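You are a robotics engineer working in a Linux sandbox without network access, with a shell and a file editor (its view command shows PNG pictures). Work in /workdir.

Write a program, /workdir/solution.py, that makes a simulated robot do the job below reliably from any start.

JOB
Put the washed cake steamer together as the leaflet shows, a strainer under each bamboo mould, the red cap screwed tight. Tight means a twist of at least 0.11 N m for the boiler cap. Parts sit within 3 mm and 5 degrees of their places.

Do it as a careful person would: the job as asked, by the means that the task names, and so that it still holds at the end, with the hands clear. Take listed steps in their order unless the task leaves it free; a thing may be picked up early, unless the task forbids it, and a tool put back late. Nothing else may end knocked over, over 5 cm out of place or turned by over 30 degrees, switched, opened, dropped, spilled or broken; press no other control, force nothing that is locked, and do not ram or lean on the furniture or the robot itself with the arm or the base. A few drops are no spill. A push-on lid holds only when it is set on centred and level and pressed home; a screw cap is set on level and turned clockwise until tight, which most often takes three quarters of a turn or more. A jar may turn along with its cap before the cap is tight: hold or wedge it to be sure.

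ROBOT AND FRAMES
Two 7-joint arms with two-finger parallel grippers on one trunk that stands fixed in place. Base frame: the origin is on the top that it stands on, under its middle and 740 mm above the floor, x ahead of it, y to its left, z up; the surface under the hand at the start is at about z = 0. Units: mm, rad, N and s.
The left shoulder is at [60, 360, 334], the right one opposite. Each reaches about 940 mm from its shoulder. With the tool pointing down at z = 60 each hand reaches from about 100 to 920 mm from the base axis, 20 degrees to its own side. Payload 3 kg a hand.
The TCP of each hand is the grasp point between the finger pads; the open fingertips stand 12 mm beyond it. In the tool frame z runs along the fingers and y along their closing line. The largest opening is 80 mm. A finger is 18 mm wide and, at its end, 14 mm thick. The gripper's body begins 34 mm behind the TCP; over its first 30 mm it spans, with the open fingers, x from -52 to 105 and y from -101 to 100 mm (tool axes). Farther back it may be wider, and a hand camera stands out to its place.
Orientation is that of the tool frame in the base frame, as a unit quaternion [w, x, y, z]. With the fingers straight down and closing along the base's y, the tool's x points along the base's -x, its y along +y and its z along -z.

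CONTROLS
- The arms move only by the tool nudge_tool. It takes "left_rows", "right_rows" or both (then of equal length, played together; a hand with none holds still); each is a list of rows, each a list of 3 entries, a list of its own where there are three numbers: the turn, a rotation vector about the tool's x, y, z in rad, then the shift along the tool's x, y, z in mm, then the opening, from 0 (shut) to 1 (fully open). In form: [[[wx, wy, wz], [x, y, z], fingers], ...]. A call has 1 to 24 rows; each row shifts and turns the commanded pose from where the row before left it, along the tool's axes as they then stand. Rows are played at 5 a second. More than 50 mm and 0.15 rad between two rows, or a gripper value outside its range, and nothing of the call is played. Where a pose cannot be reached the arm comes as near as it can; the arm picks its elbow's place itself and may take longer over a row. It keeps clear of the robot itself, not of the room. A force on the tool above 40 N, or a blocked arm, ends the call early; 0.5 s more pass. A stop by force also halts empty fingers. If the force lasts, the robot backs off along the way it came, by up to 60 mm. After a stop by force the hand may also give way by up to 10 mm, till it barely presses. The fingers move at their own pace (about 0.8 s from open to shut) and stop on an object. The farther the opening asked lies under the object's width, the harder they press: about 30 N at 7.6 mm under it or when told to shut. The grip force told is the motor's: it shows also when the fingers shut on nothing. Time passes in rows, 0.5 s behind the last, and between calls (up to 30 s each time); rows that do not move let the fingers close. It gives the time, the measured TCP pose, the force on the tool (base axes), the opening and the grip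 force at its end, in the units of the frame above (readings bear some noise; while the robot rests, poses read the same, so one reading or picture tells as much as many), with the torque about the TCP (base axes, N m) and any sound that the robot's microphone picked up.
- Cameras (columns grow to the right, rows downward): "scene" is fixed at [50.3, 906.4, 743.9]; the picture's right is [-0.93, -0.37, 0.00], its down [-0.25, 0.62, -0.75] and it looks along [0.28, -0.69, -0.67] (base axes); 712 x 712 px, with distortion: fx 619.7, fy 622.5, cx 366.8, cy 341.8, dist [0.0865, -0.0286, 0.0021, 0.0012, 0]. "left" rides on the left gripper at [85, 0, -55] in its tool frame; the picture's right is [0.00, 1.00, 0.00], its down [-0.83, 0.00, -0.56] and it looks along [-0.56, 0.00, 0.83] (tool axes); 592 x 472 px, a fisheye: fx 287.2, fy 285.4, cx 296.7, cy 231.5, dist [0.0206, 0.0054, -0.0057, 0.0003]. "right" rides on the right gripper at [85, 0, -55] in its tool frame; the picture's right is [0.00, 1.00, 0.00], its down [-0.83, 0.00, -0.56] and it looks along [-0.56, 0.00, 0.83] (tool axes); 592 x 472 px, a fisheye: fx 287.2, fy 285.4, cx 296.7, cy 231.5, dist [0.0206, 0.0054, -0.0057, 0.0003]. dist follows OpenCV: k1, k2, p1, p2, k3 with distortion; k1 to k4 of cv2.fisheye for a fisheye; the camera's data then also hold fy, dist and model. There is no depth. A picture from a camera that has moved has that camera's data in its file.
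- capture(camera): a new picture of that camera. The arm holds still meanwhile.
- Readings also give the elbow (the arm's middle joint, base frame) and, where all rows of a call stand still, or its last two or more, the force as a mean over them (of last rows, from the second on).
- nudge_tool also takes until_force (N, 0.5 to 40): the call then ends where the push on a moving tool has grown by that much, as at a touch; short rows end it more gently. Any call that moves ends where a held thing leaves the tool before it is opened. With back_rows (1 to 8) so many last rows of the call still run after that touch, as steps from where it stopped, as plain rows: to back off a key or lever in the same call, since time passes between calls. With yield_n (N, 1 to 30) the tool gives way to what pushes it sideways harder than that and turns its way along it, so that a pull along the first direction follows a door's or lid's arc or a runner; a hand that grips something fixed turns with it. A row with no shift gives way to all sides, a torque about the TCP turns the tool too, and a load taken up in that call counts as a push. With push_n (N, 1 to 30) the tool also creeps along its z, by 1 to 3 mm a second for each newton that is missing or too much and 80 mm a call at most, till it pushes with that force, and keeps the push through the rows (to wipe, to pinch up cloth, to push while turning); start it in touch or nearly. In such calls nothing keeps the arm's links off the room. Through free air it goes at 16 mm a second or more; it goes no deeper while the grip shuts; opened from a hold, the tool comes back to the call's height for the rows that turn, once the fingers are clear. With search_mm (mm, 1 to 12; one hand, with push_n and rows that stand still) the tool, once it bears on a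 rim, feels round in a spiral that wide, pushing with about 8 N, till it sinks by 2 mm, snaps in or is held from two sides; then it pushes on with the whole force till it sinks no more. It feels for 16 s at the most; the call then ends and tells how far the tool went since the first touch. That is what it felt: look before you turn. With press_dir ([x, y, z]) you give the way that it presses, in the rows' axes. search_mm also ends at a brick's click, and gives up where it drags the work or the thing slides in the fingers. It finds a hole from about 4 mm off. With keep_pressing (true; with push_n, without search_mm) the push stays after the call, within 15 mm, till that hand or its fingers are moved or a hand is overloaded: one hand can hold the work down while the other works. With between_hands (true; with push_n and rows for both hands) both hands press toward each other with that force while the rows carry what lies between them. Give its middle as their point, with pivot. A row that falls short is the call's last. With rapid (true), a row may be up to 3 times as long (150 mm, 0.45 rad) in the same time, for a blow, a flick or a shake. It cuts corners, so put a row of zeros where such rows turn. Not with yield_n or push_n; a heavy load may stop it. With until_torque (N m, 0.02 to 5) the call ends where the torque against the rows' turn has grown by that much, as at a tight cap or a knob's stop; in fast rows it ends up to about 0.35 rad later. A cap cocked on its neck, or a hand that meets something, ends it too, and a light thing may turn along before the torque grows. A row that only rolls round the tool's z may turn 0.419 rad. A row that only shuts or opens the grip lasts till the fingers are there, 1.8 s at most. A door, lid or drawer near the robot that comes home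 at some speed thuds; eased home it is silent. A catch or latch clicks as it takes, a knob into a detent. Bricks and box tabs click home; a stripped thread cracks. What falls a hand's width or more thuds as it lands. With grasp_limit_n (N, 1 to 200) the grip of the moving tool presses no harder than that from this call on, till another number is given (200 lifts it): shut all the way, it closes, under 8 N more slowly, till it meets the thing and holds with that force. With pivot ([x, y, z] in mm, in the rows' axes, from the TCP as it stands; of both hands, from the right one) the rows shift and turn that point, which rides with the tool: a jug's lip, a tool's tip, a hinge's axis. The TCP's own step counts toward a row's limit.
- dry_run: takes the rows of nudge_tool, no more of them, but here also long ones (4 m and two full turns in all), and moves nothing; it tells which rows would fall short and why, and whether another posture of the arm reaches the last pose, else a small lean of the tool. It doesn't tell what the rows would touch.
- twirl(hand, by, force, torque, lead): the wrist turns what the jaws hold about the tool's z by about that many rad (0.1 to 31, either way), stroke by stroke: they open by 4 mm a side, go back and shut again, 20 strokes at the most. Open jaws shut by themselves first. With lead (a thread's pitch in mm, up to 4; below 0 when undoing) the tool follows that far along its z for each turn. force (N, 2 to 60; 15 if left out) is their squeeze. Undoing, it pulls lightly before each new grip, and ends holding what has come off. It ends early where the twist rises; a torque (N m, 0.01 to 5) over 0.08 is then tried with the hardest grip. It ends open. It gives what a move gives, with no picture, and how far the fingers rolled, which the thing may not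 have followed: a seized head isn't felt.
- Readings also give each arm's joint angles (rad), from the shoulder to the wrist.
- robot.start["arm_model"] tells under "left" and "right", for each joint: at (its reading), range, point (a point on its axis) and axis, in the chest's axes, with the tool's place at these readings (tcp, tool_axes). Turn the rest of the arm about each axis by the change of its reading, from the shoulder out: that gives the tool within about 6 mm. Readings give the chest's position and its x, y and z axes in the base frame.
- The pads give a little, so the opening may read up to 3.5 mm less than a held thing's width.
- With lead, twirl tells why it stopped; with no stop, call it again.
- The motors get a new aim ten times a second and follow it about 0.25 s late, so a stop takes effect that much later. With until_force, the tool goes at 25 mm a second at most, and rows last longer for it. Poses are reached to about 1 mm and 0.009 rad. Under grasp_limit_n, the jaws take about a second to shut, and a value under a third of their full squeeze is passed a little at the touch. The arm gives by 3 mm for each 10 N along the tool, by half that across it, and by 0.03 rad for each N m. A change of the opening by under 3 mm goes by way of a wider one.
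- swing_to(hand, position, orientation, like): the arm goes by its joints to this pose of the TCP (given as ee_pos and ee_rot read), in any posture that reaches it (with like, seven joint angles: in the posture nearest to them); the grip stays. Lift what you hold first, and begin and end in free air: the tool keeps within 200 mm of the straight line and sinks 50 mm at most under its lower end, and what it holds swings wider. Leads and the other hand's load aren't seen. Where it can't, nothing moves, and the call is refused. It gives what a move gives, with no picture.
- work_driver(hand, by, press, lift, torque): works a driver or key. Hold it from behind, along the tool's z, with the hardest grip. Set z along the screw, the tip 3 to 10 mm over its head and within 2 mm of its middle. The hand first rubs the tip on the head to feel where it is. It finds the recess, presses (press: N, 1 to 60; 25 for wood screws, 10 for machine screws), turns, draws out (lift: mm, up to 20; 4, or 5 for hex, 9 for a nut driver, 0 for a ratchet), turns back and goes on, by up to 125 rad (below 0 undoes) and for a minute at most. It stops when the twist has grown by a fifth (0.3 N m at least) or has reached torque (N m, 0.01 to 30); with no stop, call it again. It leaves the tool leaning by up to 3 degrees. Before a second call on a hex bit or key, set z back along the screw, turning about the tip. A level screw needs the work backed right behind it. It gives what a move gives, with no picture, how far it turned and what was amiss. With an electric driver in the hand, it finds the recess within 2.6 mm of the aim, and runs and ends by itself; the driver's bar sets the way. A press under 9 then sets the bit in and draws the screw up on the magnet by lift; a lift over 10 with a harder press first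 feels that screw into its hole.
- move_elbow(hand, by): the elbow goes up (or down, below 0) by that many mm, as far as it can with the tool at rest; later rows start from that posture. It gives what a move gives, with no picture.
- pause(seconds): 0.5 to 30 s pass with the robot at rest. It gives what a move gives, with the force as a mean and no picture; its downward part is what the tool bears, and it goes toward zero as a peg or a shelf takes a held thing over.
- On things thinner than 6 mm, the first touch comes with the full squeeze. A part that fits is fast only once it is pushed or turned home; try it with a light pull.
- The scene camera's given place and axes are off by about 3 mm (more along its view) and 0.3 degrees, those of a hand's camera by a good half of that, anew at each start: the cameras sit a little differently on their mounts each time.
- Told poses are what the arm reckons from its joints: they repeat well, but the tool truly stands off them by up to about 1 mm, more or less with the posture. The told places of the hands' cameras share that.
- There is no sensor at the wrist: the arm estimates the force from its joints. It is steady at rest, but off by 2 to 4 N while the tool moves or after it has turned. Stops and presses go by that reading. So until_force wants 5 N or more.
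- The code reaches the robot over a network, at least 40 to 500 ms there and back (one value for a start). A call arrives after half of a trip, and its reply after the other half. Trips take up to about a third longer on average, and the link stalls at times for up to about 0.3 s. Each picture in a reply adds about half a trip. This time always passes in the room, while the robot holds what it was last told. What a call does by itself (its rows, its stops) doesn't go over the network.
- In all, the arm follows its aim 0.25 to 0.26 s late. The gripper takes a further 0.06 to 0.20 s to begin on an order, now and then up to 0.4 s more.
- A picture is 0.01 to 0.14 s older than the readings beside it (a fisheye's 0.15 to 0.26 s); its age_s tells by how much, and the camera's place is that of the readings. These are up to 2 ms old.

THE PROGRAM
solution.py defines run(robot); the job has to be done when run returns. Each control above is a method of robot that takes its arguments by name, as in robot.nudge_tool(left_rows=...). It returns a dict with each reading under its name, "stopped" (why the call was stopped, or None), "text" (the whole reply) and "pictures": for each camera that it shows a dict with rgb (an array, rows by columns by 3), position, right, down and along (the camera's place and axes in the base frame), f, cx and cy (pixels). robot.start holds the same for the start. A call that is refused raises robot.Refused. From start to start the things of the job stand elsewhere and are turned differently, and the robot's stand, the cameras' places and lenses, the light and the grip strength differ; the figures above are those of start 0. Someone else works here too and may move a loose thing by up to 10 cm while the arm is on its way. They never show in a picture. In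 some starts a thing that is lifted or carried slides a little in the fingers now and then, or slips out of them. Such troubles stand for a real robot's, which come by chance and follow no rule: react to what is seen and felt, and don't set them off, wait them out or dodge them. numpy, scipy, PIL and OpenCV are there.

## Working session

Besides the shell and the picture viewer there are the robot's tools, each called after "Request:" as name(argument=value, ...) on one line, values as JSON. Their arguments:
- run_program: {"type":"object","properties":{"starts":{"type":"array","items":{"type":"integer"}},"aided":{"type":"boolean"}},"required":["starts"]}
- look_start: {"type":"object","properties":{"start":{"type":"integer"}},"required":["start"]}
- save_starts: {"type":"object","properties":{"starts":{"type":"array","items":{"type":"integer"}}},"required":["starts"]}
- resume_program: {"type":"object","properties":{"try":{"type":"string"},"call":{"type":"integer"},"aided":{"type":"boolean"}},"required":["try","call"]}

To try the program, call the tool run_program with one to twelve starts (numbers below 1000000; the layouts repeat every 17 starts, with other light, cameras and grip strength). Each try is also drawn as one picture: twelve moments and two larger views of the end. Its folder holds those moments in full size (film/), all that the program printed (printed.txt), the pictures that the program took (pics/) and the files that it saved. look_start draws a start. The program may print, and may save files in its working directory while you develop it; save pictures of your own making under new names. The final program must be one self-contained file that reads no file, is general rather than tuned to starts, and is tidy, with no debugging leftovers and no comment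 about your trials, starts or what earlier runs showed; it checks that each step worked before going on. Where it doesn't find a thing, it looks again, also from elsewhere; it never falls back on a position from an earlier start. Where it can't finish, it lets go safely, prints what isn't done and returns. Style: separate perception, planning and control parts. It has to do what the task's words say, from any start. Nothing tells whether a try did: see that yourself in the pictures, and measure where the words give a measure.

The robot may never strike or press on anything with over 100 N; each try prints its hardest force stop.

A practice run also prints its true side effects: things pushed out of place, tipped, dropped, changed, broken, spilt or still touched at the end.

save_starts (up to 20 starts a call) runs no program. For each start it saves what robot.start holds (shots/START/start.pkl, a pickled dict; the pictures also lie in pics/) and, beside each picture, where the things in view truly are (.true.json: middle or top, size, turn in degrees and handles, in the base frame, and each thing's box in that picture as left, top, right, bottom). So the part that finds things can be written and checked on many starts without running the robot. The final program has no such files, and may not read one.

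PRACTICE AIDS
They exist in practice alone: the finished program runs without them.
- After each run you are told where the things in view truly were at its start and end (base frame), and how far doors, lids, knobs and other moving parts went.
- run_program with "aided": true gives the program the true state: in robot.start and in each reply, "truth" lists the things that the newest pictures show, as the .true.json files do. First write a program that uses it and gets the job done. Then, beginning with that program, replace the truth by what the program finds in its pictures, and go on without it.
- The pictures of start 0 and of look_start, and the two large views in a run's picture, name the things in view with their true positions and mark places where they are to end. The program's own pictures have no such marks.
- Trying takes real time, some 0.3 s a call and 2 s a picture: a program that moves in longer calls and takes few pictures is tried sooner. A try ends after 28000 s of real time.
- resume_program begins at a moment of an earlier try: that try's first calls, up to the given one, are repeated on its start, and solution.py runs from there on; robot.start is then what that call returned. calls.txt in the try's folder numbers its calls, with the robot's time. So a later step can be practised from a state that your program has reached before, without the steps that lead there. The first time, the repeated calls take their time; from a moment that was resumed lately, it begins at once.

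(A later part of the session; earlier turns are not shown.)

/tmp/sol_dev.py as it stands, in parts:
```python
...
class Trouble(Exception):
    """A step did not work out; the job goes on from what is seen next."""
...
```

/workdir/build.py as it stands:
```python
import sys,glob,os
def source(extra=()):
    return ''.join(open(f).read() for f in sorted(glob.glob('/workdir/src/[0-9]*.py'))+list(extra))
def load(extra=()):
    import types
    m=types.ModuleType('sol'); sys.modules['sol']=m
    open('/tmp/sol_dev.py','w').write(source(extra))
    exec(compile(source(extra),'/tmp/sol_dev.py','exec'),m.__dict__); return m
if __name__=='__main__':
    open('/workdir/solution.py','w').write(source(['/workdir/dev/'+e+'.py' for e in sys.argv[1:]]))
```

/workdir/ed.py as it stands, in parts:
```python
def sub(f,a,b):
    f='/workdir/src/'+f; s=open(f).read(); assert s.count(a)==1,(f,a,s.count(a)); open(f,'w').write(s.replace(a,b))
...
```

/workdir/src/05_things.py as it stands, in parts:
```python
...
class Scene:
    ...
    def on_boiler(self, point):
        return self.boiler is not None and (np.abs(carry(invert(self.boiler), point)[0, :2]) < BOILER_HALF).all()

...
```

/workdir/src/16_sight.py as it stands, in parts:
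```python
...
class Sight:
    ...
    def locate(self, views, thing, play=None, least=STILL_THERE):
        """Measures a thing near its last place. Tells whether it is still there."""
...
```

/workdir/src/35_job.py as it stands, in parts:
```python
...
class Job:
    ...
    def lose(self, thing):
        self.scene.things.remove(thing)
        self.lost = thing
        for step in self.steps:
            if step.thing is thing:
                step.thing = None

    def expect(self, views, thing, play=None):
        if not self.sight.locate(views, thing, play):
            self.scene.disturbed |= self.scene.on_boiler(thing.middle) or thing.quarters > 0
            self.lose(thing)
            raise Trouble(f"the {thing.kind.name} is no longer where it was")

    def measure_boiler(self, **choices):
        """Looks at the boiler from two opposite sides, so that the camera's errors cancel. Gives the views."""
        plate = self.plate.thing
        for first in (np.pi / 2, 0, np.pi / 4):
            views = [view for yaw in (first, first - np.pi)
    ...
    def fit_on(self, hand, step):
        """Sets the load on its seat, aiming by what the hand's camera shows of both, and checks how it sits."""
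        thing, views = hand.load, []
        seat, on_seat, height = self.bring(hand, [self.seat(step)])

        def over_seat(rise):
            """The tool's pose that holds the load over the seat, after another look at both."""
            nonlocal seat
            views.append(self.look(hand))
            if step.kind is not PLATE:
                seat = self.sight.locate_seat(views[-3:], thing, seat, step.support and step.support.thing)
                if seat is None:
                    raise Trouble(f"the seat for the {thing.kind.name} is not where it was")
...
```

```bash
cd /workdir && cat src/10_view.py src/12_shapes.py
```

```text
# ======================================================================================
# Perception: pictures
# ======================================================================================

EDGE, SPOT, RED, TAN = range(4)     # what a point of a shape looks like in a picture


def band(value, low, high, softness=0.16):
    return np.clip(np.minimum(value - low, high - value) / softness + 0.5, 0, 1)


def sample(image, pixels, interpolation=cv2.INTER_LINEAR):
    """An image's values at a table of pixel positions."""
    return cv2.remap(image, np.ascontiguousarray(pixels, np.float32), None, interpolation, borderMode=cv2.BORDER_REPLICATE)


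class Image:
    """Colours, and the edges, spots and tints in them."""

    def __init__(self, rgb, gain):
        self.rgb, self.gain = rgb, gain

    def logs(self):
        return np.log(cv2.GaussianBlur(self.rgb * np.float32(self.gain), (0, 0), 0.7) + 12)

    @cached_property
    def edges(self):
        """Per pixel the squared colour slope, and its share by direction as the cosine and sine of twice the angle."""
        logs = self.logs()
        gx, gy = (cv2.Scharr(logs, cv2.CV_32F, dx, 1 - dx, scale=1 / 32) for dx in (1, 0))
        return np.dstack([(gx * gx + gy * gy).sum(2), (gx * gx - gy * gy).sum(2), (2 * gx * gy).sum(2)])

    @cached_property
    def directions(self):
        """The edges' directions, of like strength for faint and for stark ones."""
        edges = cv2.GaussianBlur(self.edges, (0, 0), 0.7)
        return edges[..., 1:] / (edges[..., :1] + 4 * np.median(edges[..., 0]) + 3e-4)

    @cached_property
    def spots(self):
        grey = self.logs().mean(2)
        return cv2.GaussianBlur(grey, (0, 0), 2.8) - cv2.GaussianBlur(grey, (0, 0), 0.9)

    @cached_property
    def tints(self):
        """How well each pixel passes for a dark spot, for the cap's red, for bamboo or brass and for the walls' green."""
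        warm, yellow = np.moveaxis(-np.diff(self.logs()), 2, 0)
        return np.dstack([self.spots / (np.abs(self.spots) + 0.04), band(warm - 0.6 * yellow, 0.3, 9),
                          band(warm, -0.12, 0.62) * band(yellow - 0.4 * warm, 0.24, 9),
                          band(warm, -9, -0.2) * band(yellow + 0.5 * warm, 0.35, 9)]).astype(np.float32)


@dataclass
class Camera:
    """How a camera differs from what is told of it."""
    error: np.ndarray = field(default_factory=lambda: np.zeros(3))      # of its place, in the tool frame
    gain: np.ndarray = field(default_factory=lambda: np.ones(3))        # takes out its colour cast


class View(Image):
    """A picture with its camera model. With a hand camera go its tool's pose, the fingers' width and their load's solids."""

    def __init__(self, picture, camera=Camera(), tool=np.eye(4), width=None, load=()):
        super().__init__(np.ascontiguousarray(picture["rgb"], np.uint8), camera.gain)
        self.tool, self.width, self.load = tool, width, load
        self.position = np.array(picture["position"], float) + tool[:3, :3] @ camera.error
        u, _, v = np.linalg.svd(np.array([picture["right"], picture["down"], picture["along"]], float))
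        self.axes = u @ v
        self.focal = np.array([picture["f"], picture.get("fy", picture["f"])], float)
        self.middle = np.array([picture["cx"], picture["cy"]]) - 0.5
        self.dist, self.fisheye = list(picture["dist"]), picture["model"] == "fisheye"

    def project(self, points):
        x, y, z = np.moveaxis((points - self.position) @ self.axes.T, -1, 0)
        if self.fisheye:
            r = np.hypot(x, y) + 1e-9
            angle = np.minimum(np.arctan2(r, z), 1.5)
            scale = angle * np.polyval(self.dist[::-1] + [1], angle * angle) / r
            return np.stack([x * scale, y * scale], -1) * self.focal + self.middle
        x, y = (np.clip(v / np.maximum(z, 1), -1, 1) for v in (x, y))
        (k1, k2, p1, p2, k3), rr = self.dist, x * x + y * y
        scale = np.polyval([k3, k2, k1, 1], rr) + 2 * (p1 * y + p2 * x)
        return np.stack([x * scale + p2 * rr, y * scale + p1 * rr], -1) * self.focal + self.middle

    def normals(self, points, tangents):
        """The picture's directions across edges."""
        return unit(self.project(points + 0.2 * tangents) - self.project(points - 0.2 * tangents))[..., ::-1] * [1, -1]

    @cached_property
    def open_pixels(self):
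        """The pixels that show the room, and not the gripper or the lens's dark surround."""
        rows, columns = np.indices(self.rgb.shape[:2])
        mask = np.zeros(rows.shape, np.uint8)
        mask[3:-3, 3:-3] = 1
        if self.width is not None:
            mask[np.hypot(columns - self.middle[0], rows - self.middle[1]) > 1.06 * self.focal[0]] = 0
            around = ring(1, 0, 12)[:, :3]
            for *centre, radius in hand_balls(self.width):
                if centre[0] < 20 and centre[2] > -50:
                    rim = carry(self.tool, centre + radius * around @ aligned(centre - HAND_CAMERA).T)
                    cv2.fillConvexPoly(mask, np.int32(np.round(self.project(rim))), 0)
            mask[np.maximum.accumulate((mask == 0) & (rows > self.middle[1] + 0.52 * self.focal[1]))] = 0
        return mask

    def sees(self, points, hiders=()):
        """Whether the points are in the picture and none of the solids stands before them."""
        pixels = np.round(self.project(points)).astype(int)
        height, width = self.open_pixels.shape
        seen = self.open_pixels[np.clip(pixels[:, 1], 0, height - 1), np.clip(pixels[:, 0], 0, width - 1)] > 0
        for solid in (*hiders, *self.load):
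            if seen.any():
                seen[seen] = ~solid.blocks(points[seen], self.position)
        return seen

    def agreement(self, pixels, normals, looks):
        """How well a table of pixel positions, one column per point of a shape, shows these points: -1 to 1."""
        field, tints = sample(self.directions, pixels), sample(self.tints, pixels)
        edges = field[..., 0] * (normals[:, 0] ** 2 - normals[:, 1] ** 2) + field[..., 1] * 2 * normals[:, 0] * normals[:, 1]
        return np.choose(looks, [edges, tints[..., 0], tints[..., 1], tints[..., 2]])

    def nearest_marks(self, pixels, normals, looks, reach):
        """For each edge or spot the way along its normal to the likeliest one in the picture, and that one's weight."""
        steps = np.arange(-reach - 1, reach + 1.01, 0.5)
        across = pixels[:, None] + steps[:, None] * normals[:, None]
        edges = sample(self.edges, across, cv2.INTER_CUBIC)
        facing = edges[..., 1] * (normals[:, :1] ** 2 - normals[:, 1:] ** 2) + edges[..., 2] * 2 * normals[:, :1] * normals[:, 1:]
        profile = np.where(looks[:, None] == EDGE, np.sqrt(np.maximum(facing, 0)) / 0.03,
                           sample(self.spots, across, cv2.INTER_CUBIC) / 0.04)
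        before, here, after = profile[:, :-2], profile[:, 1:-1], profile[:, 2:]
        offsets = steps[1:-1] + 0.25 * (after - before) / np.maximum(2 * here - before - after, 1e-6)
        strength = np.where((here > before) & (here >= after) & (here > 0), here ** 2 / (1 + here ** 2), 0)
        weights = strength / (1 + (2 * offsets / reach) ** 2) ** 2
        best = np.arange(len(pixels)), weights.argmax(1)
        return np.where(weights[best] > 0, offsets[best], 0), weights[best]


# ======================================================================================
# Perception: shapes. Each gives, for an eye in the thing's frame, rows of a point, its tangent and its look.
# ======================================================================================

def marks(points, tangents=(1, 0, 0), look=EDGE):
    points = np.reshape(points, (-1, 3))
    return np.column_stack([points, np.broadcast_to(tangents, points.shape), np.full(len(points), look)])


def ring(radius, z, count=32, look=EDGE):
    angles = np.arange(count) * 2 * np.pi / count
    c, s = np.cos(angles), np.sin(angles)
    return marks(np.column_stack([radius * c, radius * s, np.full(count, z)]), np.column_stack([-s, c, 0 * c]), look)


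def line(start, end, spacing):
    start, end = np.array(start, float), np.array(end, float)
    count = int(np.linalg.norm(end - start) / spacing) + 1
    return marks(start + (np.arange(count)[:, None] + 0.5) / count * (end - start), unit(end - start))


def rectangle(half, z, spacing):
    corners = [(half[0] * a, half[1] * b, z) for a, b in ((1, 1), (-1, 1), (-1, -1), (1, -1), (1, 1))]
    return np.vstack([line(a, b, spacing) for a, b in zip(corners, corners[1:])])


def near_side(rows, eye):
    return rows[((eye[:2] - rows[:, :2]) * unit(rows[:, :2])).sum(1) > 0.1 * np.linalg.norm(eye[:2])]


def turned(eye, profile, count=32):
    """The edges of a round body, from its radii and heights, bottom to top."""
    profile = np.array([(0, profile[0][1]), *profile, (0, profile[-1][1])], float)
    normals = unit(np.diff(profile, axis=0))[:, ::-1] * [1, -1]
    parts = []
    for (radius, z), faces in zip(profile[1:], zip(normals, normals[1:])):
        rows = ring(radius, z, count)
        to_eye = np.column_stack([unit(rows[:, :2]) @ eye[:2] - radius, np.full(count, eye[2] - z)])
        parts.append(rows[(to_eye @ np.transpose(faces)).max(1) > 0])
    for low, high, (outward, upward) in zip(profile[1:-2], profile[2:], normals[1:]):
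        facing = (low[0] - upward / outward * (eye[2] - low[1])) / (np.hypot(*eye[:2]) + 1e-9)
        if high[1] - low[1] > 5 and abs(facing) < 0.75 and np.hypot(*eye[:2]) > 0.25 * abs(eye[2] - high[1]):
            for angle in np.arctan2(eye[1], eye[0]) + np.arccos(facing) * np.array([1, -1]):
                parts.append(line(*((r * np.cos(angle), r * np.sin(angle), z) for r, z in (low, high)), 4))
    return np.vstack(parts)


def placed(shape, eye, at):
    """A shape that stands at some point of a larger one."""
    return shape(eye - at) + np.append(at, np.zeros(4))


def top_shows(kind, eye):
    """Whether the eye is near and high enough to make out what is on a thing's top."""
    distance = np.linalg.norm(eye)
    steepness = (eye[2] - kind.height) / distance
    return steepness > distance / 330 or (steepness > 0.2 and distance < 120)


def bore(radius, eye):
    """The mouth in a thing's foot, if the eye is under it."""
    return ring(radius, 0)[:32 * (-eye[2] > 0.25 * np.linalg.norm(eye))]


def cap_shape(eye):
    top = eye[2] > CAP.height / 2
    return np.vstack([turned(eye, [(18.1, 0), (18.1, 16.4), (17, CAP.height)]), bore(CAP_BORE, eye),
                      ring(12 if top else 16, CAP.height * top, 16, RED), near_side(ring(18.1, CAP.height / 2, 16, RED), eye)])


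def mould_shape(eye):
    end = MOULD.height * (eye[2] > MOULD.height / 2)
    steepness = (abs(eye[2] - MOULD.height / 2) - MOULD.height / 2) / (np.hypot(*eye[:2]) + 1e-9)
    parts = [turned(eye, [(MOULD.radius, 0), (MOULD.radius, MOULD.height)])]
    parts += [near_side(ring(MOULD.radius, z, 12, TAN), eye) for z in (10, 28, 47, 65)]
    parts += [ring(17.9, end)] * int(steepness > 0.15) + [ring(20.2, end, 16, TAN)] * int(steepness > 0.9)
    return np.vstack(parts)


def strainer_shape(eye):
    parts = [turned(eye, [(STRAINER.radius, 0), (STRAINER.radius, 16.8), (14, STRAINER.height)]), bore(12.7, eye)]
    if top_shows(STRAINER, eye):
        holes = np.vstack([ring(radius, STRAINER.height, count) for radius, count in ((0, 1), (5.5, 6), (10.5, 12))])
        parts += [marks(holes[:, :3], tangent, SPOT) for tangent in (unit(eye * [1, 1, 0]), unit(np.cross(UP, eye)))]
    return np.vstack(parts)


def nozzle_shape(eye):
    top = NOZZLES[0, 2]
    return np.vstack([turned(eye, [(NOZZLE_RADIUS, NOZZLE_FOOT), (NOZZLE_RADIUS, top - 3.5), (9, top)], 20),
                      ring(2.7, top, 12), ring(6, top, 10, TAN), near_side(ring(24.5, NOZZLE_FOOT, 24), eye)])


def plate_shape(eye):
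    knob = turned(eye, [(13.7, 24), (13.7, 40.8), (11.5, PLATE.height)], 20)
    nozzles = [placed(nozzle_shape, eye, nozzle * [1, 1, 0]) for nozzle in NOZZLES]
    return np.vstack([rectangle(PLATE_HALF, PLATE_FACE, 8), knob, *nozzles])


def neck_shape(eye):
    return np.vstack([turned(eye, [(NECK_RADIUS, BOILER_RIM + 1), (NECK_RADIUS, NECK[2])]), ring(NECK_BORE, NECK[2]),
                      ring((NECK_RADIUS + NECK_BORE) / 2, NECK[2], 12, TAN)])


def boiler_shape(eye):
    return np.vstack([rectangle(BOILER_HALF, BOILER_RIM, 7),
                      line((DECK_EDGE, -BOILER_HALF[1], BOILER_RIM), (DECK_EDGE, BOILER_HALF[1], BOILER_RIM), 5)])


def open_boiler_shape(eye):
    return np.vstack([boiler_shape(eye), placed(neck_shape, eye, NECK * [1, 1, 0])])


def tray_shape(eye):
    return rectangle(TRAY_HALF - 1, TRAY_RIM - 2, 10)


def leaflet_shape(eye):
    sheet = rectangle((LEAFLET_LENGTH / 2, LEAFLET_HALF_WIDTH), 0, 10)
    frame = pose([1, 0, 2], turn([0, LEAFLET_LEAN - np.pi / 2, 0])) @ pose([LEAFLET_LENGTH / 2, 0, 0])
    return marks(carry(frame, sheet[:, :3]), sheet[:, 3:6] @ frame[:3, :3].T)


def pads_shape(eye):
    """The edges of the wide open fingers' pads, in the tool frame."""
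    corners = np.array([(8.8, 41.5, 9.8), (8.8, 49.2, 9.8), (8.8, 49.2, -4.3), (-9.9, 49.2, -4.3), (-9.9, 40.9, -4.3), (-9.9, 40.9, 2)])
    edges = [*zip(corners, corners[1:]), np.array([(8.8, 54.4, 9), (8.8, 54.4, -3)])]
    return np.vstack([line(a * [1, side, 1], b * [1, side, 1], 1)[1:-1] for a, b in edges for side in (1, -1)])


SHAPES = {CAP: cap_shape, PLATE: plate_shape, STRAINER: strainer_shape, MOULD: mould_shape}
```

```bash
cd /workdir && cat src/14_fit.py src/15_map.py src/30_hand.py
```

```text
# ======================================================================================
# Perception: fitting shapes to pictures
# ======================================================================================

@dataclass
class Match:
    pose: np.ndarray
    edges: float = 0.0      # how well the pictures show its edges, 0 to 1
    colours: float = 0.0    # and its spots and colours, if it has any
    in_view: float = 0.0    # the share of it that the best view could show

    @property
    def score(self):
        return (0.6 * self.edges + 0.4 * self.colours) * min(1.0, 0.6 + self.in_view)


def spread(shift, rise=0.5, tilt=0.0, spin=0.0):
    """How far a pose may lie off along and about a frame's axes."""
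    return np.maximum([*np.ones(2) * shift, rise, *np.ones(2) * tilt, spin], 1e-5)


def jolted(start, frame, steps):
    """The pose after each of some small shifts and turns along a frame's axes."""
    jolts = np.tile(np.eye(4), (len(steps), 1, 1))
    jolts[:, :3, :3], jolts[:, :3, 3] = turn(steps[:, 3:]), steps[:, :3]
    return frame @ jolts @ invert(frame) @ start


class Outline:
    """What one view could show of a shape at about some pose."""

    def __init__(self, view, shape, at, hiders):
        rows = shape(carry(invert(at), view.position)[0])
        seen = view.sees(carry(at, rows[:, :3]), hiders)
        self.view, self.in_view = view, seen.mean()
        self.points, self.looks = rows[seen, :3], rows[seen, 6].astype(int)
        self.normals = view.normals(carry(at, self.points), rows[seen, 3:6] @ at[:3, :3].T)

    def pixels(self, poses):
        return self.view.project(carry(poses, self.points))

    def agreement(self, poses):
        return self.view.agreement(self.pixels(poses), self.normals, self.looks)


def outlines(views, shape, at, hiders):
    return [outline for outline in (Outline(view, shape, at, hiders) for view in views) if len(outline.looks) > 5]


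def search(views, shape, start, play, frame, hiders, tries):
    """The jolt of a pose, up to twice the play, at which the pictures agree best with a shape; and its misfit."""
    rng, seen = np.random.default_rng(0), outlines(views, shape, start, hiders)
    steps = np.vstack([np.zeros(6), rng.uniform(-2, 2, (tries, 6)) * play])
    if not seen:
        return steps[0], 0.0
    for scatter in (0.3, 0.12, 0.05):
        poses = jolted(start, frame, steps)
        agreement = [np.hstack([outline.agreement(batch) for outline in seen]).mean(1)
                     for batch in np.array_split(poses, len(poses) // 250 + 1)]
        misfit = 0.005 * ((steps / play) ** 2).sum(1) - np.concatenate(agreement)
        best = steps[np.argsort(misfit)[:8]]
        steps = np.vstack([best, np.repeat(best, 25, 0) + rng.normal(0, scatter, (200, 6)) * play])
    return steps[0], misfit.min()


def refine(views, shape, start, play, frame, hiders, step):
    """Moves a shape from that jolt on till its edges and spots lie on those in the pictures."""
    units = np.array([1, 1, 1, 0.01, 0.01, 0.01]) * 0.05
    for reach in (4, 3, 2.5, 2, 1.5, 1.5):
        poses = jolted(start, frame, step + np.vstack([np.zeros(6), np.diag(units)]))
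        normal, pull = np.diag(play ** -2.0), -step / play ** 2
        for outline in outlines(views, shape, poses[0], hiders):
            pixels = outline.pixels(poses)
            offsets, weights = outline.view.nearest_marks(pixels[0], outline.normals, outline.looks, reach)
            slopes = ((pixels[1:] - pixels[0]) * outline.normals).sum(2) / units[:, None]
            weighted = slopes * weights * np.choose(outline.looks, [1, 4, 0, 0])
            normal, pull = normal + weighted @ slopes.T, pull + weighted @ offsets
        step = step + np.linalg.solve(normal, pull)
    return jolted(start, frame, step[None])[0]


def judge(views, shape, at, hiders=()):
    seen = outlines(views, shape, at, hiders)
    if not seen:
        return Match(at)
    agreement = np.hstack([outline.agreement(at[None])[0] for outline in seen])
    is_edge = np.hstack([outline.looks for outline in seen]) == EDGE
    edges, colours = (agreement[part].sum() / (part.sum() + 1) for part in (is_edge, ~is_edge))
    return Match(at, edges, colours if (~is_edge).sum() > 5 else edges, max(outline.in_view for outline in seen))


def fit(views, shape, starts, play, hiders=(), frame=None, tries=600):
    """The best match near any of some poses. The play goes along the frame's axes, or else along the base's."""
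    frames = [pose(start[:3, 3]) if frame is None else frame for start in starts]
    steps = [search(views, shape, start, play, axes, hiders, tries) for start, axes in zip(starts, frames)]
    best = np.argsort([misfit for _, misfit in steps])[:3]
    poses = [refine(views, shape, starts[k], play, frames[k], hiders, steps[k][0]) for k in best]
    return max((judge(views, shape, at, hiders) for at in poses), key=lambda match: match.score, default=Match(pose()))


# ======================================================================================
# Perception: searching the table
# ======================================================================================

class TopView:
    """What some views show of level planes over a part of the table: x along the columns, y along the rows."""

    CELL, MARGIN = 2.0, 150

    def __init__(self, views, low, high):
        self.views, self.layers = views, {}
        self.grid = np.dstack(np.meshgrid(*(np.arange(a, b, self.CELL) for a, b in zip(low, high))))

    def layer(self, z):
        """The edges' directions and the tints, from the views that see each cell best."""
        if z not in self.layers:
            points = np.dstack([self.grid, np.full(self.grid.shape[:2], z)])
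            total, weights = np.zeros((6, *points.shape[:2]), np.float32), 0.01
            for view in self.views:
                pixels = np.array([view.project(row) for row in points], np.float32)
                height = abs(view.position[2] - z)
                steepness = height / np.hypot(np.linalg.norm(self.grid - view.position[:2], axis=2), height)
                weight = cv2.erode(sample(view.open_pixels, pixels, cv2.INTER_NEAREST), np.ones((3, 3)))
                weight = np.float32(weight * (steepness ** 3 * 350 / height) ** 2)
                total[:2] += weight * np.moveaxis(Image(sample(view.rgb, pixels), view.gain).directions, 2, 0)
                total[2:] += weight * np.moveaxis(sample(view.tints, pixels), 2, 0)
                weights = weights + weight
            self.layers[z] = total / weights
        return self.layers[z]

    def agreement(self, shape, at):
        """For each cell how well the views show the level parts of a shape that has been shifted there."""
        rows = shape(carry(invert(at), 2000 * UP)[0])
        rows = rows[(rows[:, 6] != SPOT) & (np.abs(rows[:, 3:6] @ at[2, :3]) < 0.6)]
        points, tangents, looks = carry(at, rows[:, :3]), unit(rows[:, 3:6] @ at[:2, :3].T), rows[:, 6].astype(int)
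        cells, levels = np.round(points[:, :2] / self.CELL).astype(int), 6 * np.round(points[:, 2] / 6)
        height, width = self.grid.shape[:2]
        total, count = np.zeros((height + 2 * self.MARGIN, width + 2 * self.MARGIN), np.float32), 0
        for z in np.unique(levels):
            chosen = np.flatnonzero(levels == z)
            if len(chosen) < 0.08 * len(rows):
                continue
            layer = self.layer(z)
            for (column, row), (x, y), look in zip(self.MARGIN - cells[chosen], tangents[chosen], looks[chosen]):
                seen = float(y * y - x * x) * layer[0] - float(2 * x * y) * layer[1] if look == EDGE else layer[1 + look]
                total[row:row + height, column:column + width] += seen
            count += len(chosen)
        return total[self.MARGIN:-self.MARGIN, self.MARGIN:-self.MARGIN] / max(count, 1)

    def proposals(self, shape, poses, count, apart):
        """The likeliest places for a shape in any of some poses over the origin, as poses."""
        best, which = np.full(self.grid.shape[:2], -1.0), np.zeros(self.grid.shape[:2], int)
        for number, at in enumerate(poses):
            score = self.agreement(shape, at)
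            which[score > best] = number
            best = np.maximum(best, score)
        rows, columns = np.nonzero((best == ndimage.maximum_filter(best, int(2 * apart / self.CELL) + 1)) & (best > 0.1))
        order = np.argsort(-best[rows, columns])[:count]
        return [shifted(poses[which[cell]], np.append(self.grid[cell], 0)) for cell in zip(rows[order], columns[order])]

    def wall(self, direction):
        """The frame of the green wall that crosses the map, facing against a direction along x or y; None if none is seen."""
        along_wall = int(abs(direction[1]))
        profile = np.percentile(self.layer(0)[-1], 60, axis=along_wall)
        inside = (self.grid @ direction[:2]).mean(along_wall)[ndimage.minimum_filter(profile, 15) > 0.4]
        return wall_at(direction, inside.min() - 7 * self.CELL) if len(inside) else None


# ======================================================================================
# Control: one arm
# ======================================================================================

class Trouble(Exception):
    """A step did not work out; the job goes on from what is seen next."""


class Hand:
    """Moves one arm and keeps its latest readings."""

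    def __init__(self, robot, side):
        self.robot, self.side = robot, side
        self.arm = Arm(side, robot.start["arm_model"][side], np.array(robot.start["chest position"]))
        self.load, self.grasp = None, None      # what it holds, and the tool's pose in that thing's frame
        self.stance = None                      # how that thing is to stand when it is let go
        self.way_out = []                       # the poses that lead back to free air, the last one first
        self.read(robot.start)
        self.aim, self.opening = self.pose, FULL_OPENING

    def read(self, reply):
        w, x, y, z = reply[self.side + "_ee_rot"]
        self.pose = pose(reply[self.side + "_ee_pos"], Rotation.from_quat([x, y, z, w]).as_matrix())
        self.posture = self.arm.from_reading(reply[self.side + "_joint angles"])
        self.width = reply[self.side + "_width"]
        self.stopped = reply["stopped"]
        if self.load is not None:
            self.load.pose = self.pose @ invert(self.grasp)

    def stands_in(self, posture):
        """Whether the tool and the elbow are where they are in that posture."""
        here, there = self.arm.frames(np.array([self.posture, posture]))
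        distance, angle = separation(here[8], there[8])
        return distance < 5 and angle < 0.03 and separation(here[4], there[4])[0] < 35

    def has_lost_load(self):
        return self.load is not None and self.width < span(self.load.kind, self.grasp) - 8

    def check_hold(self):
        if self.has_lost_load():
            raise Trouble(f"the {self.load.kind.name} has left the fingers")

    def rows_through(self, poses):
        changes = (invert(a) @ b for a, b in zip([self.aim, *poses], poses))
        return [[Rotation.from_matrix(change[:3, :3]).as_rotvec().tolist(), change[:3, 3].tolist(),
                 min(self.opening / FULL_OPENING, 1.0)] for change in changes]

    def nudge(self, rows, **options):
        self.read(self.robot.nudge_tool(**{self.side + "_rows": rows}, **options))

    def reaches(self, corners):
        """Asks the robot whether the arm gets straight through these poses."""
        poses = [step for a, b in zip([self.aim, *corners], corners) for step in between(a, b, 4)]
        return "fall short" not in self.robot.dry_run(**{self.side + "_rows": self.rows_through(poses)})["text"]

    def move(self, target, step=15.0, until_force=None):
        """Straight to a pose. With until_force it tells whether it touched something on the way."""
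        distance, angle = separation(self.aim, target)
        start, way = self.aim[:3, 3], unit(target[:3, 3] - self.aim[:3, 3])
        poses = between(self.aim, target, int(max(distance / step, angle / 0.08)) + 1)
        for first in range(0, len(poses), 24):
            self.nudge(self.rows_through(poses[first:first + 24]), **({"until_force": until_force} if until_force else {}))
            self.aim = poses[first:first + 24][-1]
            touched = bool(until_force and self.stopped and "as was asked" in self.stopped)
            short = not touched and (self.stopped or separation(self.pose, self.aim)[0] > 5)
            if touched:
                self.aim = pose(start + way * ((self.pose[:3, 3] - start) @ way), self.aim[:3, :3])
            elif short:
                self.aim = self.pose
            self.check_hold()
            if short:
                raise Trouble(f"the {self.side} arm fell short: {self.stopped or 'out of reach'}")
            if touched:
                return True
        return False

    def enter(self, target, step=15.0, until_force=None):
        """Moves among the things, and notes the way back."""
        self.way_out.append(self.aim)
        return self.move(target, step, until_force)

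    def back_out(self, step=15.0, legs=9):
        for _ in range(min(legs, len(self.way_out))):
            self.move(self.way_out[-1], step)
            self.way_out.pop()

    def feel_in(self):
        """Feels for the seat under the held thing, and pushes it home."""
        self.nudge(self.rows_through([self.aim] * 3), push_n=10, search_mm=4, press_dir=(-self.pose[2, :3]).tolist())
        self.aim = self.pose
        self.check_hold()

    def swing(self, posture):
        target = self.arm.tool_pose(posture)
        x, y, z, w = Rotation.from_matrix(target[:3, :3]).as_quat()
        self.read(self.robot.swing_to(hand=self.side, position=target[:3, 3].tolist(), orientation=[w, x, y, z],
                                      like=self.arm.to_reading(posture).tolist()))
        self.aim = self.pose if self.stopped else target
        self.check_hold()
        if self.stopped:
            raise Trouble(f"the {self.side} arm was stopped: {self.stopped}")

    def set_fingers(self, opening):
        self.load = None
        if abs(opening - self.opening) > 3:
            self.opening = opening
            self.nudge(self.rows_through([self.aim]))
            if self.stopped:
                self.aim = self.pose

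    def grip(self, thing, grip):
        """Shuts the fingers on a thing, which turns it square to them."""
        self.set_fingers(0.0)
        if abs(self.width - span(thing.kind, grip.grasp) + 1) > 3:
            raise Trouble(f"the fingers shut to {self.width:.0f} mm, which is no {thing.kind.name}")
        at = invert(self.pose) @ thing.pose
        axis = unit(at[:3, 2] * ((0, 1, 0) if is_endwise(grip.grasp) else (1, 0, 1)))
        self.load, self.stance = thing, grip.stance
        self.grasp = invert(pose(rotation=turn(np.cross(at[:3, 2], axis))) @ at)

    def let_go(self):
        self.set_fingers(opening_for(self.load.kind, self.grasp))

    def twirl(self, angle, torque):
        """Screws what stands between the fingers. Gives how far they rolled and whether the twist stopped them."""
        reply = self.robot.twirl(hand=self.side, by=angle, force=25, torque=torque, lead=THREAD_PITCH * np.sign(angle))
        self.read(reply)
        self.aim, self.opening = self.pose, self.width
        return reply["fingers rolled"], "rose to the torque" in reply["text"]

    def shot(self, picture=None):
        picture = picture or self.robot.capture(camera=self.side)["pictures"][self.side]
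        return Shot(self.side, picture, self.pose, self.width, [] if self.load is None else solids_of(self.load))
```

```bash
cd /workdir && cat ed.py && cat dev/log.py && cat replay.py && python3 - <<'E'
from ed import *
sub('src/35_job.py','''    def expect(self, views, thing, play=None):
        if not self.sight.locate(views, thing, play):
            self.scene.disturbed |= self.scene.on_boiler(thing.middle) or thing.quarters > 0
            self.lose(thing)
            raise Trouble(f"the {thing.kind.name} is no longer where it was")
''','''    def expect(self, views, thing, play=None):
        """Measures a thing that should be about as it was last known."""
        quarters = thing.quarters
        if not self.sight.locate(views, thing, play):
            self.scene.disturbed |= self.scene.on_boiler(thing.middle) or quarters > 0
            self.lose(thing)
            raise Trouble(f"the {thing.kind.name} is no longer where it was")
        if thing.quarters != quarters:
            raise Trouble(f"the {thing.kind.name} is the other way up than it seemed")
''')
sub('src/35_job.py','''        thing, views = hand.load, []
        seat, on_seat''','''        thing, views = hand.load, []
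        thing.tumbled = False
        seat, on_seat''')
E
python3 build.py log; export OMP_NUM_THREADS=1 OPENBLAS_NUM_THREADS=1; cat m36.py; ls runs
```

```text
def sub(f,a,b):
    f='/workdir/src/'+f; s=open(f).read(); assert s.count(a)==1,(f,a,s.count(a)); open(f,'w').write(s.replace(a,b))
def cut(f,a,b,new):
    """replace from the start of a up to the start of b"""
    f='/workdir/src/'+f; s=open(f).read(); assert s.count(a)==1,(f,a,s.count(a)); i=s.index(a); j=s.index(b,i+1) if b else len(s); open(f,'w').write(s[:i]+new+s[j:])


# ---------------------------------------------------------------- development only
import pickle, time, traceback, sys, builtins
LOG = []; TRACE = []
_KINDS = {"boiler cap": CAP, "nozzle plate": PLATE, "steam strainer": STRAINER, "bamboo mould": MOULD}
def trace(*a): TRACE.append(" ".join(map(str, a)))
def print(*a): trace(">>>", *a); builtins.print("#%d" % Spy.n, *a)
def _brief(reply, side):
    if side + "_ee_pos" not in reply: return reply["text"][:200] if "pictures" not in reply or not reply["pictures"] else ""
    extra = [l for l in reply["text"].split("\n") if not l.startswith(("chest", "left_", "right_", "time", "right joints", "left joints"))]
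    return "%s w%.1f F%s %s" % (reply[side + "_ee_pos"], reply[side + "_width"], reply[side + "_wrist_force"], " | ".join(extra)[:330])
class Spy:
    n = 0; truth = None
    def __init__(self, robot):
        self._r, self.start, self.Refused = robot, robot.start, robot.Refused
        self._keep("start", {}, robot.start)
    def _keep(self, name, kw, reply):
        r = dict(reply); tag = [f.name for f in traceback.extract_stack()[:-2] if f.filename == __file__ and not f.name.startswith(("_", "<"))][-7:]
        r["pictures"] = {c: dict(p, rgb=cv2.imencode(".png", p["rgb"])[1]) for c, p in reply.get("pictures", {}).items()}
        LOG.append((Spy.n, name, kw, r, tag))
    def __getattr__(self, name):
        def call(**kw):
            side = kw.get("hand") or kw.get("camera") or ("left" if "left_rows" in kw else "right")
            try: reply = getattr(self._r, name)(**kw)
            except self.Refused as e:
                trace("  #- %s REFUSED %s %s" % (name, e, kw)); raise
            Spy.n += 1
            self._keep(name, kw, reply)
            if "truth" in reply and name == "capture": Spy.truth = reply["truth"]
            note = ""
            if name == "swing_to": note = "dq%.3f" % np.abs(np.array(reply[side + "_joint angles"]) - kw["like"]).max()
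            if name == "nudge_tool": note = "%d rows %s" % (len(kw[side + "_rows"]), {k: v for k, v in kw.items() if "rows" not in k} or "")
            trace("  #%d t%.0f %s %s %s %s %s" % (Spy.n, reply.get("time", 0), "/".join(LOG[-1][4][-4:-1]), name[:5], side[0], note, _brief(reply, side)))
            return reply
        return call
def _vs(kind, at):
    if not Spy.truth: return ""
    mid = Thing(kind, at).middle
    T = [t for t in Spy.truth if _KINDS.get(t["name"]) is kind]
    if not T: return "no truth"
    t = min(T, key=lambda t: np.linalg.norm(mid - t["centre"]))
    return "err %s (true tilt %s)" % (mid - t["centre"], t["tilt"])
_fit_thing, _fit = fit_thing, fit
def fit_thing(views, kind, starts, play, hiders=(), frame=None):
    m = _fit_thing(views, kind, starts, play, hiders, frame); who = traceback.extract_stack()[-2].name
    if who != "strangers" or m.score > 0.42:
        trace("      %s %s %s lean %.1f moved %s e%.2f c%.2f v%.2f s%.2f %s" % (who, kind.name, m.pose[:3, 3], np.degrees(lean(m.pose)), (m.pose - starts[0])[:3, 3], m.edges, m.colours, m.in_view, m.score, _vs(kind, m.pose)))
    return m
def fit(views, shape, starts, *a, **k):
    m = _fit(views, shape, starts, *a, **k); who = traceback.extract_stack()[-2].name
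    if who != "fit_thing" and len(starts):
        trace("      %s %s %s yaw %.1f moved %s e%.2f c%.2f v%.2f s%.2f" % (who, shape.__name__, m.pose[:3, 3], np.degrees(heading(m.pose)), (m.pose - starts[0])[:3, 3], m.edges, m.colours, m.in_view, m.score))
    return m
_misfit = misfit
def misfit(thing, seat):
    trace("      SITS", thing.kind.name, (thing.pose - seat)[:3, 3], "lean %.1f" % np.degrees(lean(thing.pose))); return _misfit(thing, seat)
_run = run
def run(robot):
    np.set_printoptions(precision=1, suppress=True, linewidth=200)
    try: _run(Spy(robot))
    except Exception: traceback.print_exc(file=sys.stdout)
    finally:
        pickle.dump(LOG, open("log.pkl", "wb")); open("trace.txt", "w").write("\n".join(TRACE) + "\n")
        builtins.print("cpu %.0f s" % time.process_time())
"""Feeds a logged try's replies to the present program, as long as its calls are the same."""
import build,pickle,sys,time,cv2,numpy as np,resource,traceback
class Diverged(BaseException): pass
class Replay:
    class Refused(Exception): pass
    def __init__(s,run,verbose=False):
        s.L=pickle.load(open(f'runs/{run}/log.pkl','rb')); s.i=0; s.start=s.get(); s.verbose=verbose; s.peak=0
    def get(s):
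        r=dict(s.L[s.i][3]); s.i+=1
        r['pictures']={c:dict(p,rgb=cv2.imdecode(p['rgb'],cv2.IMREAD_UNCHANGED)) for c,p in r['pictures'].items()}; return r
    def __getattr__(s,name):
        def call(**kw):
            if s.i>=len(s.L) or s.L[s.i][1]!=name: raise Diverged(f'{s.i} {name}')
            peak=resource.getrusage(0).ru_maxrss//1024
            if s.verbose and peak>s.peak+10: s.peak=peak; print(s.i,'peak MB',peak,'cpu %.0f'%time.process_time(),s.L[s.i][4])
            return s.get()
        return call
if __name__=='__main__':
    S=build.load(); r=Replay(sys.argv[1],True)
    try: S.run(r)
    except Diverged as e: print('diverged',e)
    print('peak MB',resource.getrusage(0).ru_maxrss//1024,'cpu',time.process_time())
from pdata import *
for run in sys.argv[1:]:
    st,P=logs.load(run)
    shots=[Shot(p['cam'],p['pic'],tool_of(p['reading'],p['cam']),p['reading'][p['cam']+'_width'],[]) for p in P if p['cam']!='scene'][:7]
    arms={h:Arm(h,st['arm_model'][h],np.array(st['chest position'])) for h in OTHER}
    sc=Scene(np.array(st['pictures']['scene']['position']),[a.shoulder for a in arms.values()],walls=walls_beyond(np.vstack([bulk(a,a.from_reading(st[h+'_joint angles'])) for h,a in arms.items()]))); si=Sight(sc)
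    print(run,'initial',[w[:2,3] for w in sc.walls])
    for side in OTHER: si.calibrate(side,[s for s in shots if s.side==side])
    views=[si.view(s) for s in shots]
    ov=[p for p in P if p['cam']=='scene'][0]
    si.survey(views,View(ov['pic']))
    print('   ',[w[:2,3] for w in sc.walls], sc.boiler[:2,3], None if sc.leaflet is None else sc.leaflet[:2,3], [t[:2,3] for t in sc.trays])
002_start4
003_start4
004_start4
005_start4
006_start4
007_start4
008_start4
009_start4
010_start4
011_start4
012_start22
012_start26
012_start33
013_start34
013_start35
013_start36
013_start37
013_start40
013_start41
013_start42
013_start44
013_start45
013_start46
013_start47
013_start48
014_start51
014_start52
014_start53
014_start54
015_start55
015_start56
015_start57
015_start58
015_start59
015_start60
015_start61
015_start62
015_start63
015_start64
015_start68
015_start69
016_start70
016_start71
016_start73
016_start74
016_start76
016_start77Traceback (most recent call last):
  File "<stdin>", line 2, in <module>
  File "/workdir/ed.py", line 2, in sub
    f='/workdir/src/'+f; s=open(f).read(); assert s.count(a)==1,(f,a,s.count(a)); open(f,'w').write(s.replace(a,b))
                           ~~~~^^^
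FileNotFoundError: [Errno 2] No such file or directory: '/workdir/src/src/35_job.py'
```

```bash
cd /workdir && python3 - <<'E'
from ed import *
sub('35_job.py','''    def expect(self, views, thing, play=None):
        if not self.sight.locate(views, thing, play):
            self.scene.disturbed |= self.scene.on_boiler(thing.middle) or thing.quarters > 0
            self.lose(thing)
            raise Trouble(f"the {thing.kind.name} is no longer where it was")
''','''    def expect(self, views, thing, play=None):
        """Measures a thing that should be about as it was last known."""
        quarters = thing.quarters
        if not self.sight.locate(views, thing, play):
            self.scene.disturbed |= self.scene.on_boiler(thing.middle) or quarters > 0
            self.lose(thing)
            raise Trouble(f"the {thing.kind.name} is no longer where it was")
        if thing.quarters != quarters:
            raise Trouble(f"the {thing.kind.name} is the other way up than it seemed")
''')
sub('35_job.py','''        thing, views = hand.load, []
        seat, on_seat''','''        thing, views = hand.load, []
        thing.tumbled = False
        seat, on_seat''')
E
python3 build.py log; export OMP_NUM_THREADS=1 OPENBLAS_NUM_THREADS=1; time python3 replay.py 015_start64 | tail -5
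```

```text
1 peak MB 134 cpu 1 ['run', 'run', 'attempt', 'work', 'survey', 'move', 'nudge']
5 peak MB 145 cpu 1 ['attempt', 'work', 'survey', 'shots_over', 'go', 'travel', 'swing']
21 peak MB 318 cpu 28 ['work', 'survey', 'views_over', 'shots_over', 'go', 'travel', 'swing']
The steamer is put together.
peak MB 325 cpu 164.916329605
real	3m19.306s
user	2m44.239s
sys	0m0.847s
```

Request:
run_program(starts=[78,79,80,81,82,83])

```text
start 78: the program ran to its end; ended at 713 s after 345 calls; force stops 0; side effects: none; picture: runs/017_start78/film.png
truly, at the start (base frame, mm): nozzle plate middle [418.0, 309.0, 26.0], turned 179.0 degrees; steam strainer middle [129.0, 180.0, 10.0], turned 168.0 degrees; bamboo mould middle [232.0, -191.0, 42.0], turned 151.0 degrees; steam strainer middle [272.0, 478.0, 14.0], turned -78.0 degrees; bamboo mould middle [452.0, -422.0, 42.0], turned -145.0 degrees; steam strainer middle [413.0, 427.0, 14.0], turned -101.0 degrees; bamboo mould middle [496.0, -63.0, 38.0], turned 108.0 degrees; steam strainer middle [240.0, 261.0, 14.0], turned -54.0 degrees; bamboo mould middle [200.0, -273.0, 42.0], turned -48.0 degrees; boiler cap middle [246.0, -409.0, 13.0], turned -69.0 degrees; steamer leaflet middle [651.0, 2.0, 133.0], turned -91.0 degrees; steamer boiler middle [335.0, 25.0, 57.0], turned -90.0 degrees; mould tray middle [337.0, -302.0, 7.0], turned -95.0 degrees
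truly, at the end (base frame, mm): nozzle plate middle [335.0, 61.0, 109.0], turned -90.0 degrees; bamboo mould middle [378.0, 119.0, 138.0], turned 98.0 degrees; steam strainer middle [293.0, 4.0, 110.0], turned 90.0 degrees; bamboo mould middle [293.0, 4.0, 138.0], turned -173.0 degrees; steam strainer middle [377.0, 3.0, 110.0], turned -115.0 degrees; bamboo mould middle [378.0, 3.0, 138.0], turned 160.0 degrees; bamboo mould middle [293.0, 119.0, 138.0], turned -112.0 degrees; boiler cap middle [335.0, -75.0, 111.0], turned -123.0 degrees
#205 Trouble: the strainer sits 3 mm high, 1 mm aside and leans by 1 degrees
#345 The steamer is put together.
cpu 176 s

start 79: the program ran to its end; ended at 640 s after 307 calls; force stops 0; side effects: none; picture: runs/017_start79/film.png
truly, at the start (base frame, mm): nozzle plate middle [412.0, 140.0, 26.0], turned -91.0 degrees; steam strainer middle [344.0, 3.0, 14.0], turned 30.0 degrees; bamboo mould middle [404.0, -442.0, 42.0], turned -113.0 degrees; steam strainer middle [244.0, 350.0, 10.0], turned 57.0 degrees; bamboo mould middle [433.0, -640.0, 42.0], turned 100.0 degrees; steam strainer middle [117.0, -173.0, 10.0], turned -91.0 degrees; bamboo mould middle [248.0, -446.0, 42.0], turned -155.0 degrees; steam strainer middle [226.0, 186.0, 14.0], turned 131.0 degrees; bamboo mould middle [196.0, -564.0, 42.0], turned 23.0 degrees; boiler cap middle [353.0, -644.0, 13.0], turned -175.0 degrees; steamer leaflet middle [661.0, -166.0, 133.0], turned -94.0 degrees; mould tray middle [340.0, -526.0, 7.0], turned -94.0 degrees; steamer boiler middle [335.0, -175.0, 57.0], turned -90.0 degrees; nozzle tray middle [347.0, 141.0, 7.0], turned -91.0 degrees
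truly, at the end (base frame, mm): nozzle plate middle [336.0, -139.0, 109.0], turned -90.0 degrees; steam strainer middle [378.0, -197.0, 110.0], turned -49.0 degrees; bamboo mould middle [293.0, -196.0, 138.0], turned -60.0 degrees; steam strainer middle [294.0, -196.0, 110.0], turned 103.0 degrees; bamboo mould middle [378.0, -197.0, 138.0], turned 159.0 degrees; bamboo mould middle [379.0, -80.0, 138.0], turned -178.0 degrees; bamboo mould middle [294.0, -81.0, 138.0], turned 98.0 degrees; boiler cap middle [335.0, -275.0, 111.0], turned 73.0 degrees
#307 The steamer is put together.
cpu 183 s

start 80: the program ran to its end; ended at 813 s after 404 calls; force stops 0; side effects: none; picture: runs/017_start80/film.png
truly, at the start (base frame, mm): nozzle plate middle [412.0, 193.0, 26.0], turned -7.0 degrees; steam strainer middle [128.0, 155.0, 10.0], turned 138.0 degrees; bamboo mould middle [427.0, -385.0, 42.0], turned -119.0 degrees; steam strainer middle [423.0, 66.0, 14.0], turned -73.0 degrees; bamboo mould middle [410.0, -515.0, 42.0], turned -46.0 degrees; steam strainer middle [203.0, -193.0, 10.0], turned -79.0 degrees; bamboo mould middle [333.0, -386.0, 42.0], turned -177.0 degrees; steam strainer middle [124.0, -104.0, 10.0], turned 103.0 degrees; bamboo mould middle [219.0, -365.0, 42.0], turned 148.0 degrees; boiler cap middle [194.0, -451.0, 13.0], turned 167.0 degrees; steamer leaflet middle [655.0, -159.0, 133.0], turned -94.0 degrees; mould tray middle [335.0, -497.0, 7.0], turned -90.0 degrees; steamer boiler middle [335.0, -175.0, 57.0], turned -90.0 degrees; nozzle tray middle [355.0, 145.0, 7.0], turned -90.0 degrees
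truly, at the end (base frame, mm): nozzle plate middle [336.0, -139.0, 109.0], turned 89.0 degrees; steam strainer middle [293.0, -196.0, 110.0], turned 168.0 degrees; bamboo mould middle [295.0, -80.0, 138.0], turned -61.0 degrees; steam strainer middle [295.0, -80.0, 110.0], turned -75.0 degrees; bamboo mould middle [379.0, -82.0, 138.0], turned 101.0 degrees; steam strainer middle [379.0, -82.0, 110.0], turned -54.0 degrees; bamboo mould middle [293.0, -197.0, 138.0], turned -69.0 degrees; steam strainer middle [378.0, -198.0, 110.0], turned 105.0 degrees; bamboo mould middle [378.0, -198.0, 138.0], turned 110.0 degrees; boiler cap middle [335.0, -273.0, 111.0], turned -160.0 degrees
#105 Trouble: the nozzle plate sits 7 mm high, 6 mm aside and leans by 3 degrees
#404 The steamer is put together.
cpu 192 s

start 81: the program ran to its end; ended at 792 s after 334 calls; force stops 0; side effects: none; picture: runs/017_start81/film.png
truly, at the start (base frame, mm): nozzle plate middle [403.0, 180.0, 26.0], turned 109.0 degrees; steam strainer middle [232.0, 359.0, 10.0], turned 95.0 degrees; bamboo mould middle [392.0, -588.0, 42.0], turned -37.0 degrees; steam strainer middle [494.0, 28.0, 14.0], turned 172.0 degrees; bamboo mould middle [476.0, -290.0, 38.0], turned 71.0 degrees; steam strainer middle [217.0, -105.0, 10.0], turned 30.0 degrees; bamboo mould middle [258.0, -441.0, 42.0], turned -180.0 degrees; steam strainer middle [317.0, 11.0, 14.0], turned 80.0 degrees; bamboo mould middle [211.0, -580.0, 42.0], turned -35.0 degrees; boiler cap middle [150.0, -99.0, 9.0], turned 24.0 degrees; steamer leaflet middle [658.0, -176.0, 133.0], turned -91.0 degrees; mould tray middle [319.0, -517.0, 7.0], turned -98.0 degrees; steamer boiler middle [335.0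, -175.0, 57.0], turned -90.0 degrees
truly, at the end (base frame, mm): nozzle plate middle [335.0, -141.0, 109.0], turned 89.0 degrees; steam strainer middle [378.0, -84.0, 110.0], turned 149.0 degrees; bamboo mould middle [291.0, -198.0, 138.0], turned 38.0 degrees; steam strainer middle [377.0, -199.0, 110.0], turned 127.0 degrees; bamboo mould middle [377.0, -199.0, 138.0], turned 130.0 degrees; steam strainer middle [294.0, -83.0, 110.0], turned 37.0 degrees; bamboo mould middle [378.0, -85.0, 138.0], turned 165.0 degrees; steam strainer middle [292.0, -198.0, 110.0], turned 77.0 degrees; bamboo mould middle [294.0, -83.0, 138.0], turned 114.0 degrees; boiler cap middle [333.0, -276.0, 111.0], turned 47.0 degrees
truly, parts that move: hall door lever turns from 0 (shut) to 40 (open) degrees: -0 at the start, -0 to -0 on the way, -0 at the end
#48 Trouble: the cap sits 3 mm high, 1 mm aside and leans by 3 degrees
#334 The steamer is put together.
cpu 174 s

start 82: the program ran to its end; ended at 145 s after 61 calls; force stops 0; side effects: none; picture: runs/017_start82/film.png
truly, at the start (base frame, mm): nozzle plate middle [414.0, 369.0, 26.0], turned -74.0 degrees; steam strainer middle [226.0, 442.0, 14.0], turned -34.0 degrees; bamboo mould middle [497.0, -194.0, 42.0], turned -92.0 degrees; bamboo mould middle [236.0, -370.0, 42.0], turned -111.0 degrees; steam strainer middle [214.0, 384.0, 14.0], turned 127.0 degrees; bamboo mould middle [406.0, -275.0, 42.0], turned -16.0 degrees; steam strainer middle [195.0, 242.0, 14.0], turned -55.0 degrees; bamboo mould middle [496.0, -408.0, 42.0], turned -31.0 degrees; boiler cap middle [421.0, -407.0, 13.0], turned -6.0 degrees; mould tray middle [347.0, -291.0, 7.0], turned -91.0 degrees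; steamer leaflet middle [659.0, 42.0, 133.0], turned -86.0 degrees; steamer boiler middle [335.0, 25.0, 57.0], turned -90.0 degrees
truly, at the end (base frame, mm): nozzle plate middle [414.0, 369.0, 26.0], turned -74.0 degrees; steam strainer middle [226.0, 442.0, 14.0], turned -34.0 degrees; bamboo mould middle [497.0, -194.0, 42.0], turned -92.0 degrees; steam strainer middle [251.0, 549.0, 10.0], turned -172.0 degrees; bamboo mould middle [236.0, -370.0, 42.0], turned -111.0 degrees; steam strainer middle [214.0, 384.0, 14.0], turned 127.0 degrees; bamboo mould middle [406.0, -275.0, 42.0], turned -16.0 degrees; steam strainer middle [195.0, 242.0, 14.0], turned -55.0 degrees; bamboo mould middle [473.0, -325.0, 42.0], turned -28.0 degrees; boiler cap middle [421.0, -407.0, 13.0], turned -6.0 degrees
#25 Trouble: the left arm fell short: out of reach
#27 Trouble: the left arm fell short: out of reach
#35 Trouble: the left arm fell short: out of reach
#37 Trouble: the left arm fell short: out of reach
#45 Trouble: the left arm fell short: out of reach
#47 Trouble: the left arm fell short: out of reach
#55 Trouble: the left arm fell short: out of reach
#57 Trouble: the left arm fell short: out of reach
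#61 Not done: cap not fitted, nozzle plate not fitted, strainer not fitted, strainer not fitted, strainer not fitted, strainer not fitted, mould not fitted, mould not fitted, mould not fitted, mould not fitted, cap not tight
cpu 104 s

start 83: the program ran to its end; ended at 632 s after 295 calls; force stops 0; side effects: none; picture: runs/017_start83/film.png
truly, at the start (base frame, mm): nozzle plate middle [410.0, 337.0, 26.0], turned -90.0 degrees; steam strainer middle [241.0, 225.0, 14.0], turned -135.0 degrees; bamboo mould middle [482.0, 32.0, 38.0], turned -32.0 degrees; steam strainer middle [278.0, 360.0, 14.0], turned -54.0 degrees; bamboo mould middle [318.0, -371.0, 42.0], turned -106.0 degrees; steam strainer middle [221.0, 401.0, 14.0], turned 92.0 degrees; bamboo mould middle [390.0, -210.0, 42.0], turned -101.0 degrees; steam strainer middle [156.0, 130.0, 10.0], turned 70.0 degrees; bamboo mould middle [478.0, -271.0, 42.0], turned 2.0 degrees; boiler cap middle [204.0, -275.0, 13.0], turned 47.0 degrees; steamer leaflet middle [658.0, 62.0, 133.0], turned -87.0 degrees; mould tray middle [350.0, -288.0, 7.0], turned -90.0 degrees; steamer boiler middle [335.0, 25.0, 57.0], turned -90.0 degrees
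truly, at the end (base frame, mm): nozzle plate middle [334.0, 60.0, 109.0], turned -91.0 degrees; steam strainer middle [291.0, 3.0, 110.0], turned 165.0 degrees; bamboo mould middle [376.0, 1.0, 138.0], turned 20.0 degrees; steam strainer middle [375.0, 1.0, 110.0], turned -24.0 degrees; bamboo mould middle [293.0, 120.0, 138.0], turned -31.0 degrees; steam strainer middle [377.0, 117.0, 110.0], turned 137.0 degrees; bamboo mould middle [377.0, 117.0, 138.0], turned -11.0 degrees; steam strainer middle [293.0, 119.0, 110.0], turned 33.0 degrees; bamboo mould middle [291.0, 2.0, 138.0], turned -6.0 degrees; boiler cap middle [332.0, -76.0, 111.0], turned 92.0 degrees
#295 The steamer is put together.
cpu 155 s
```

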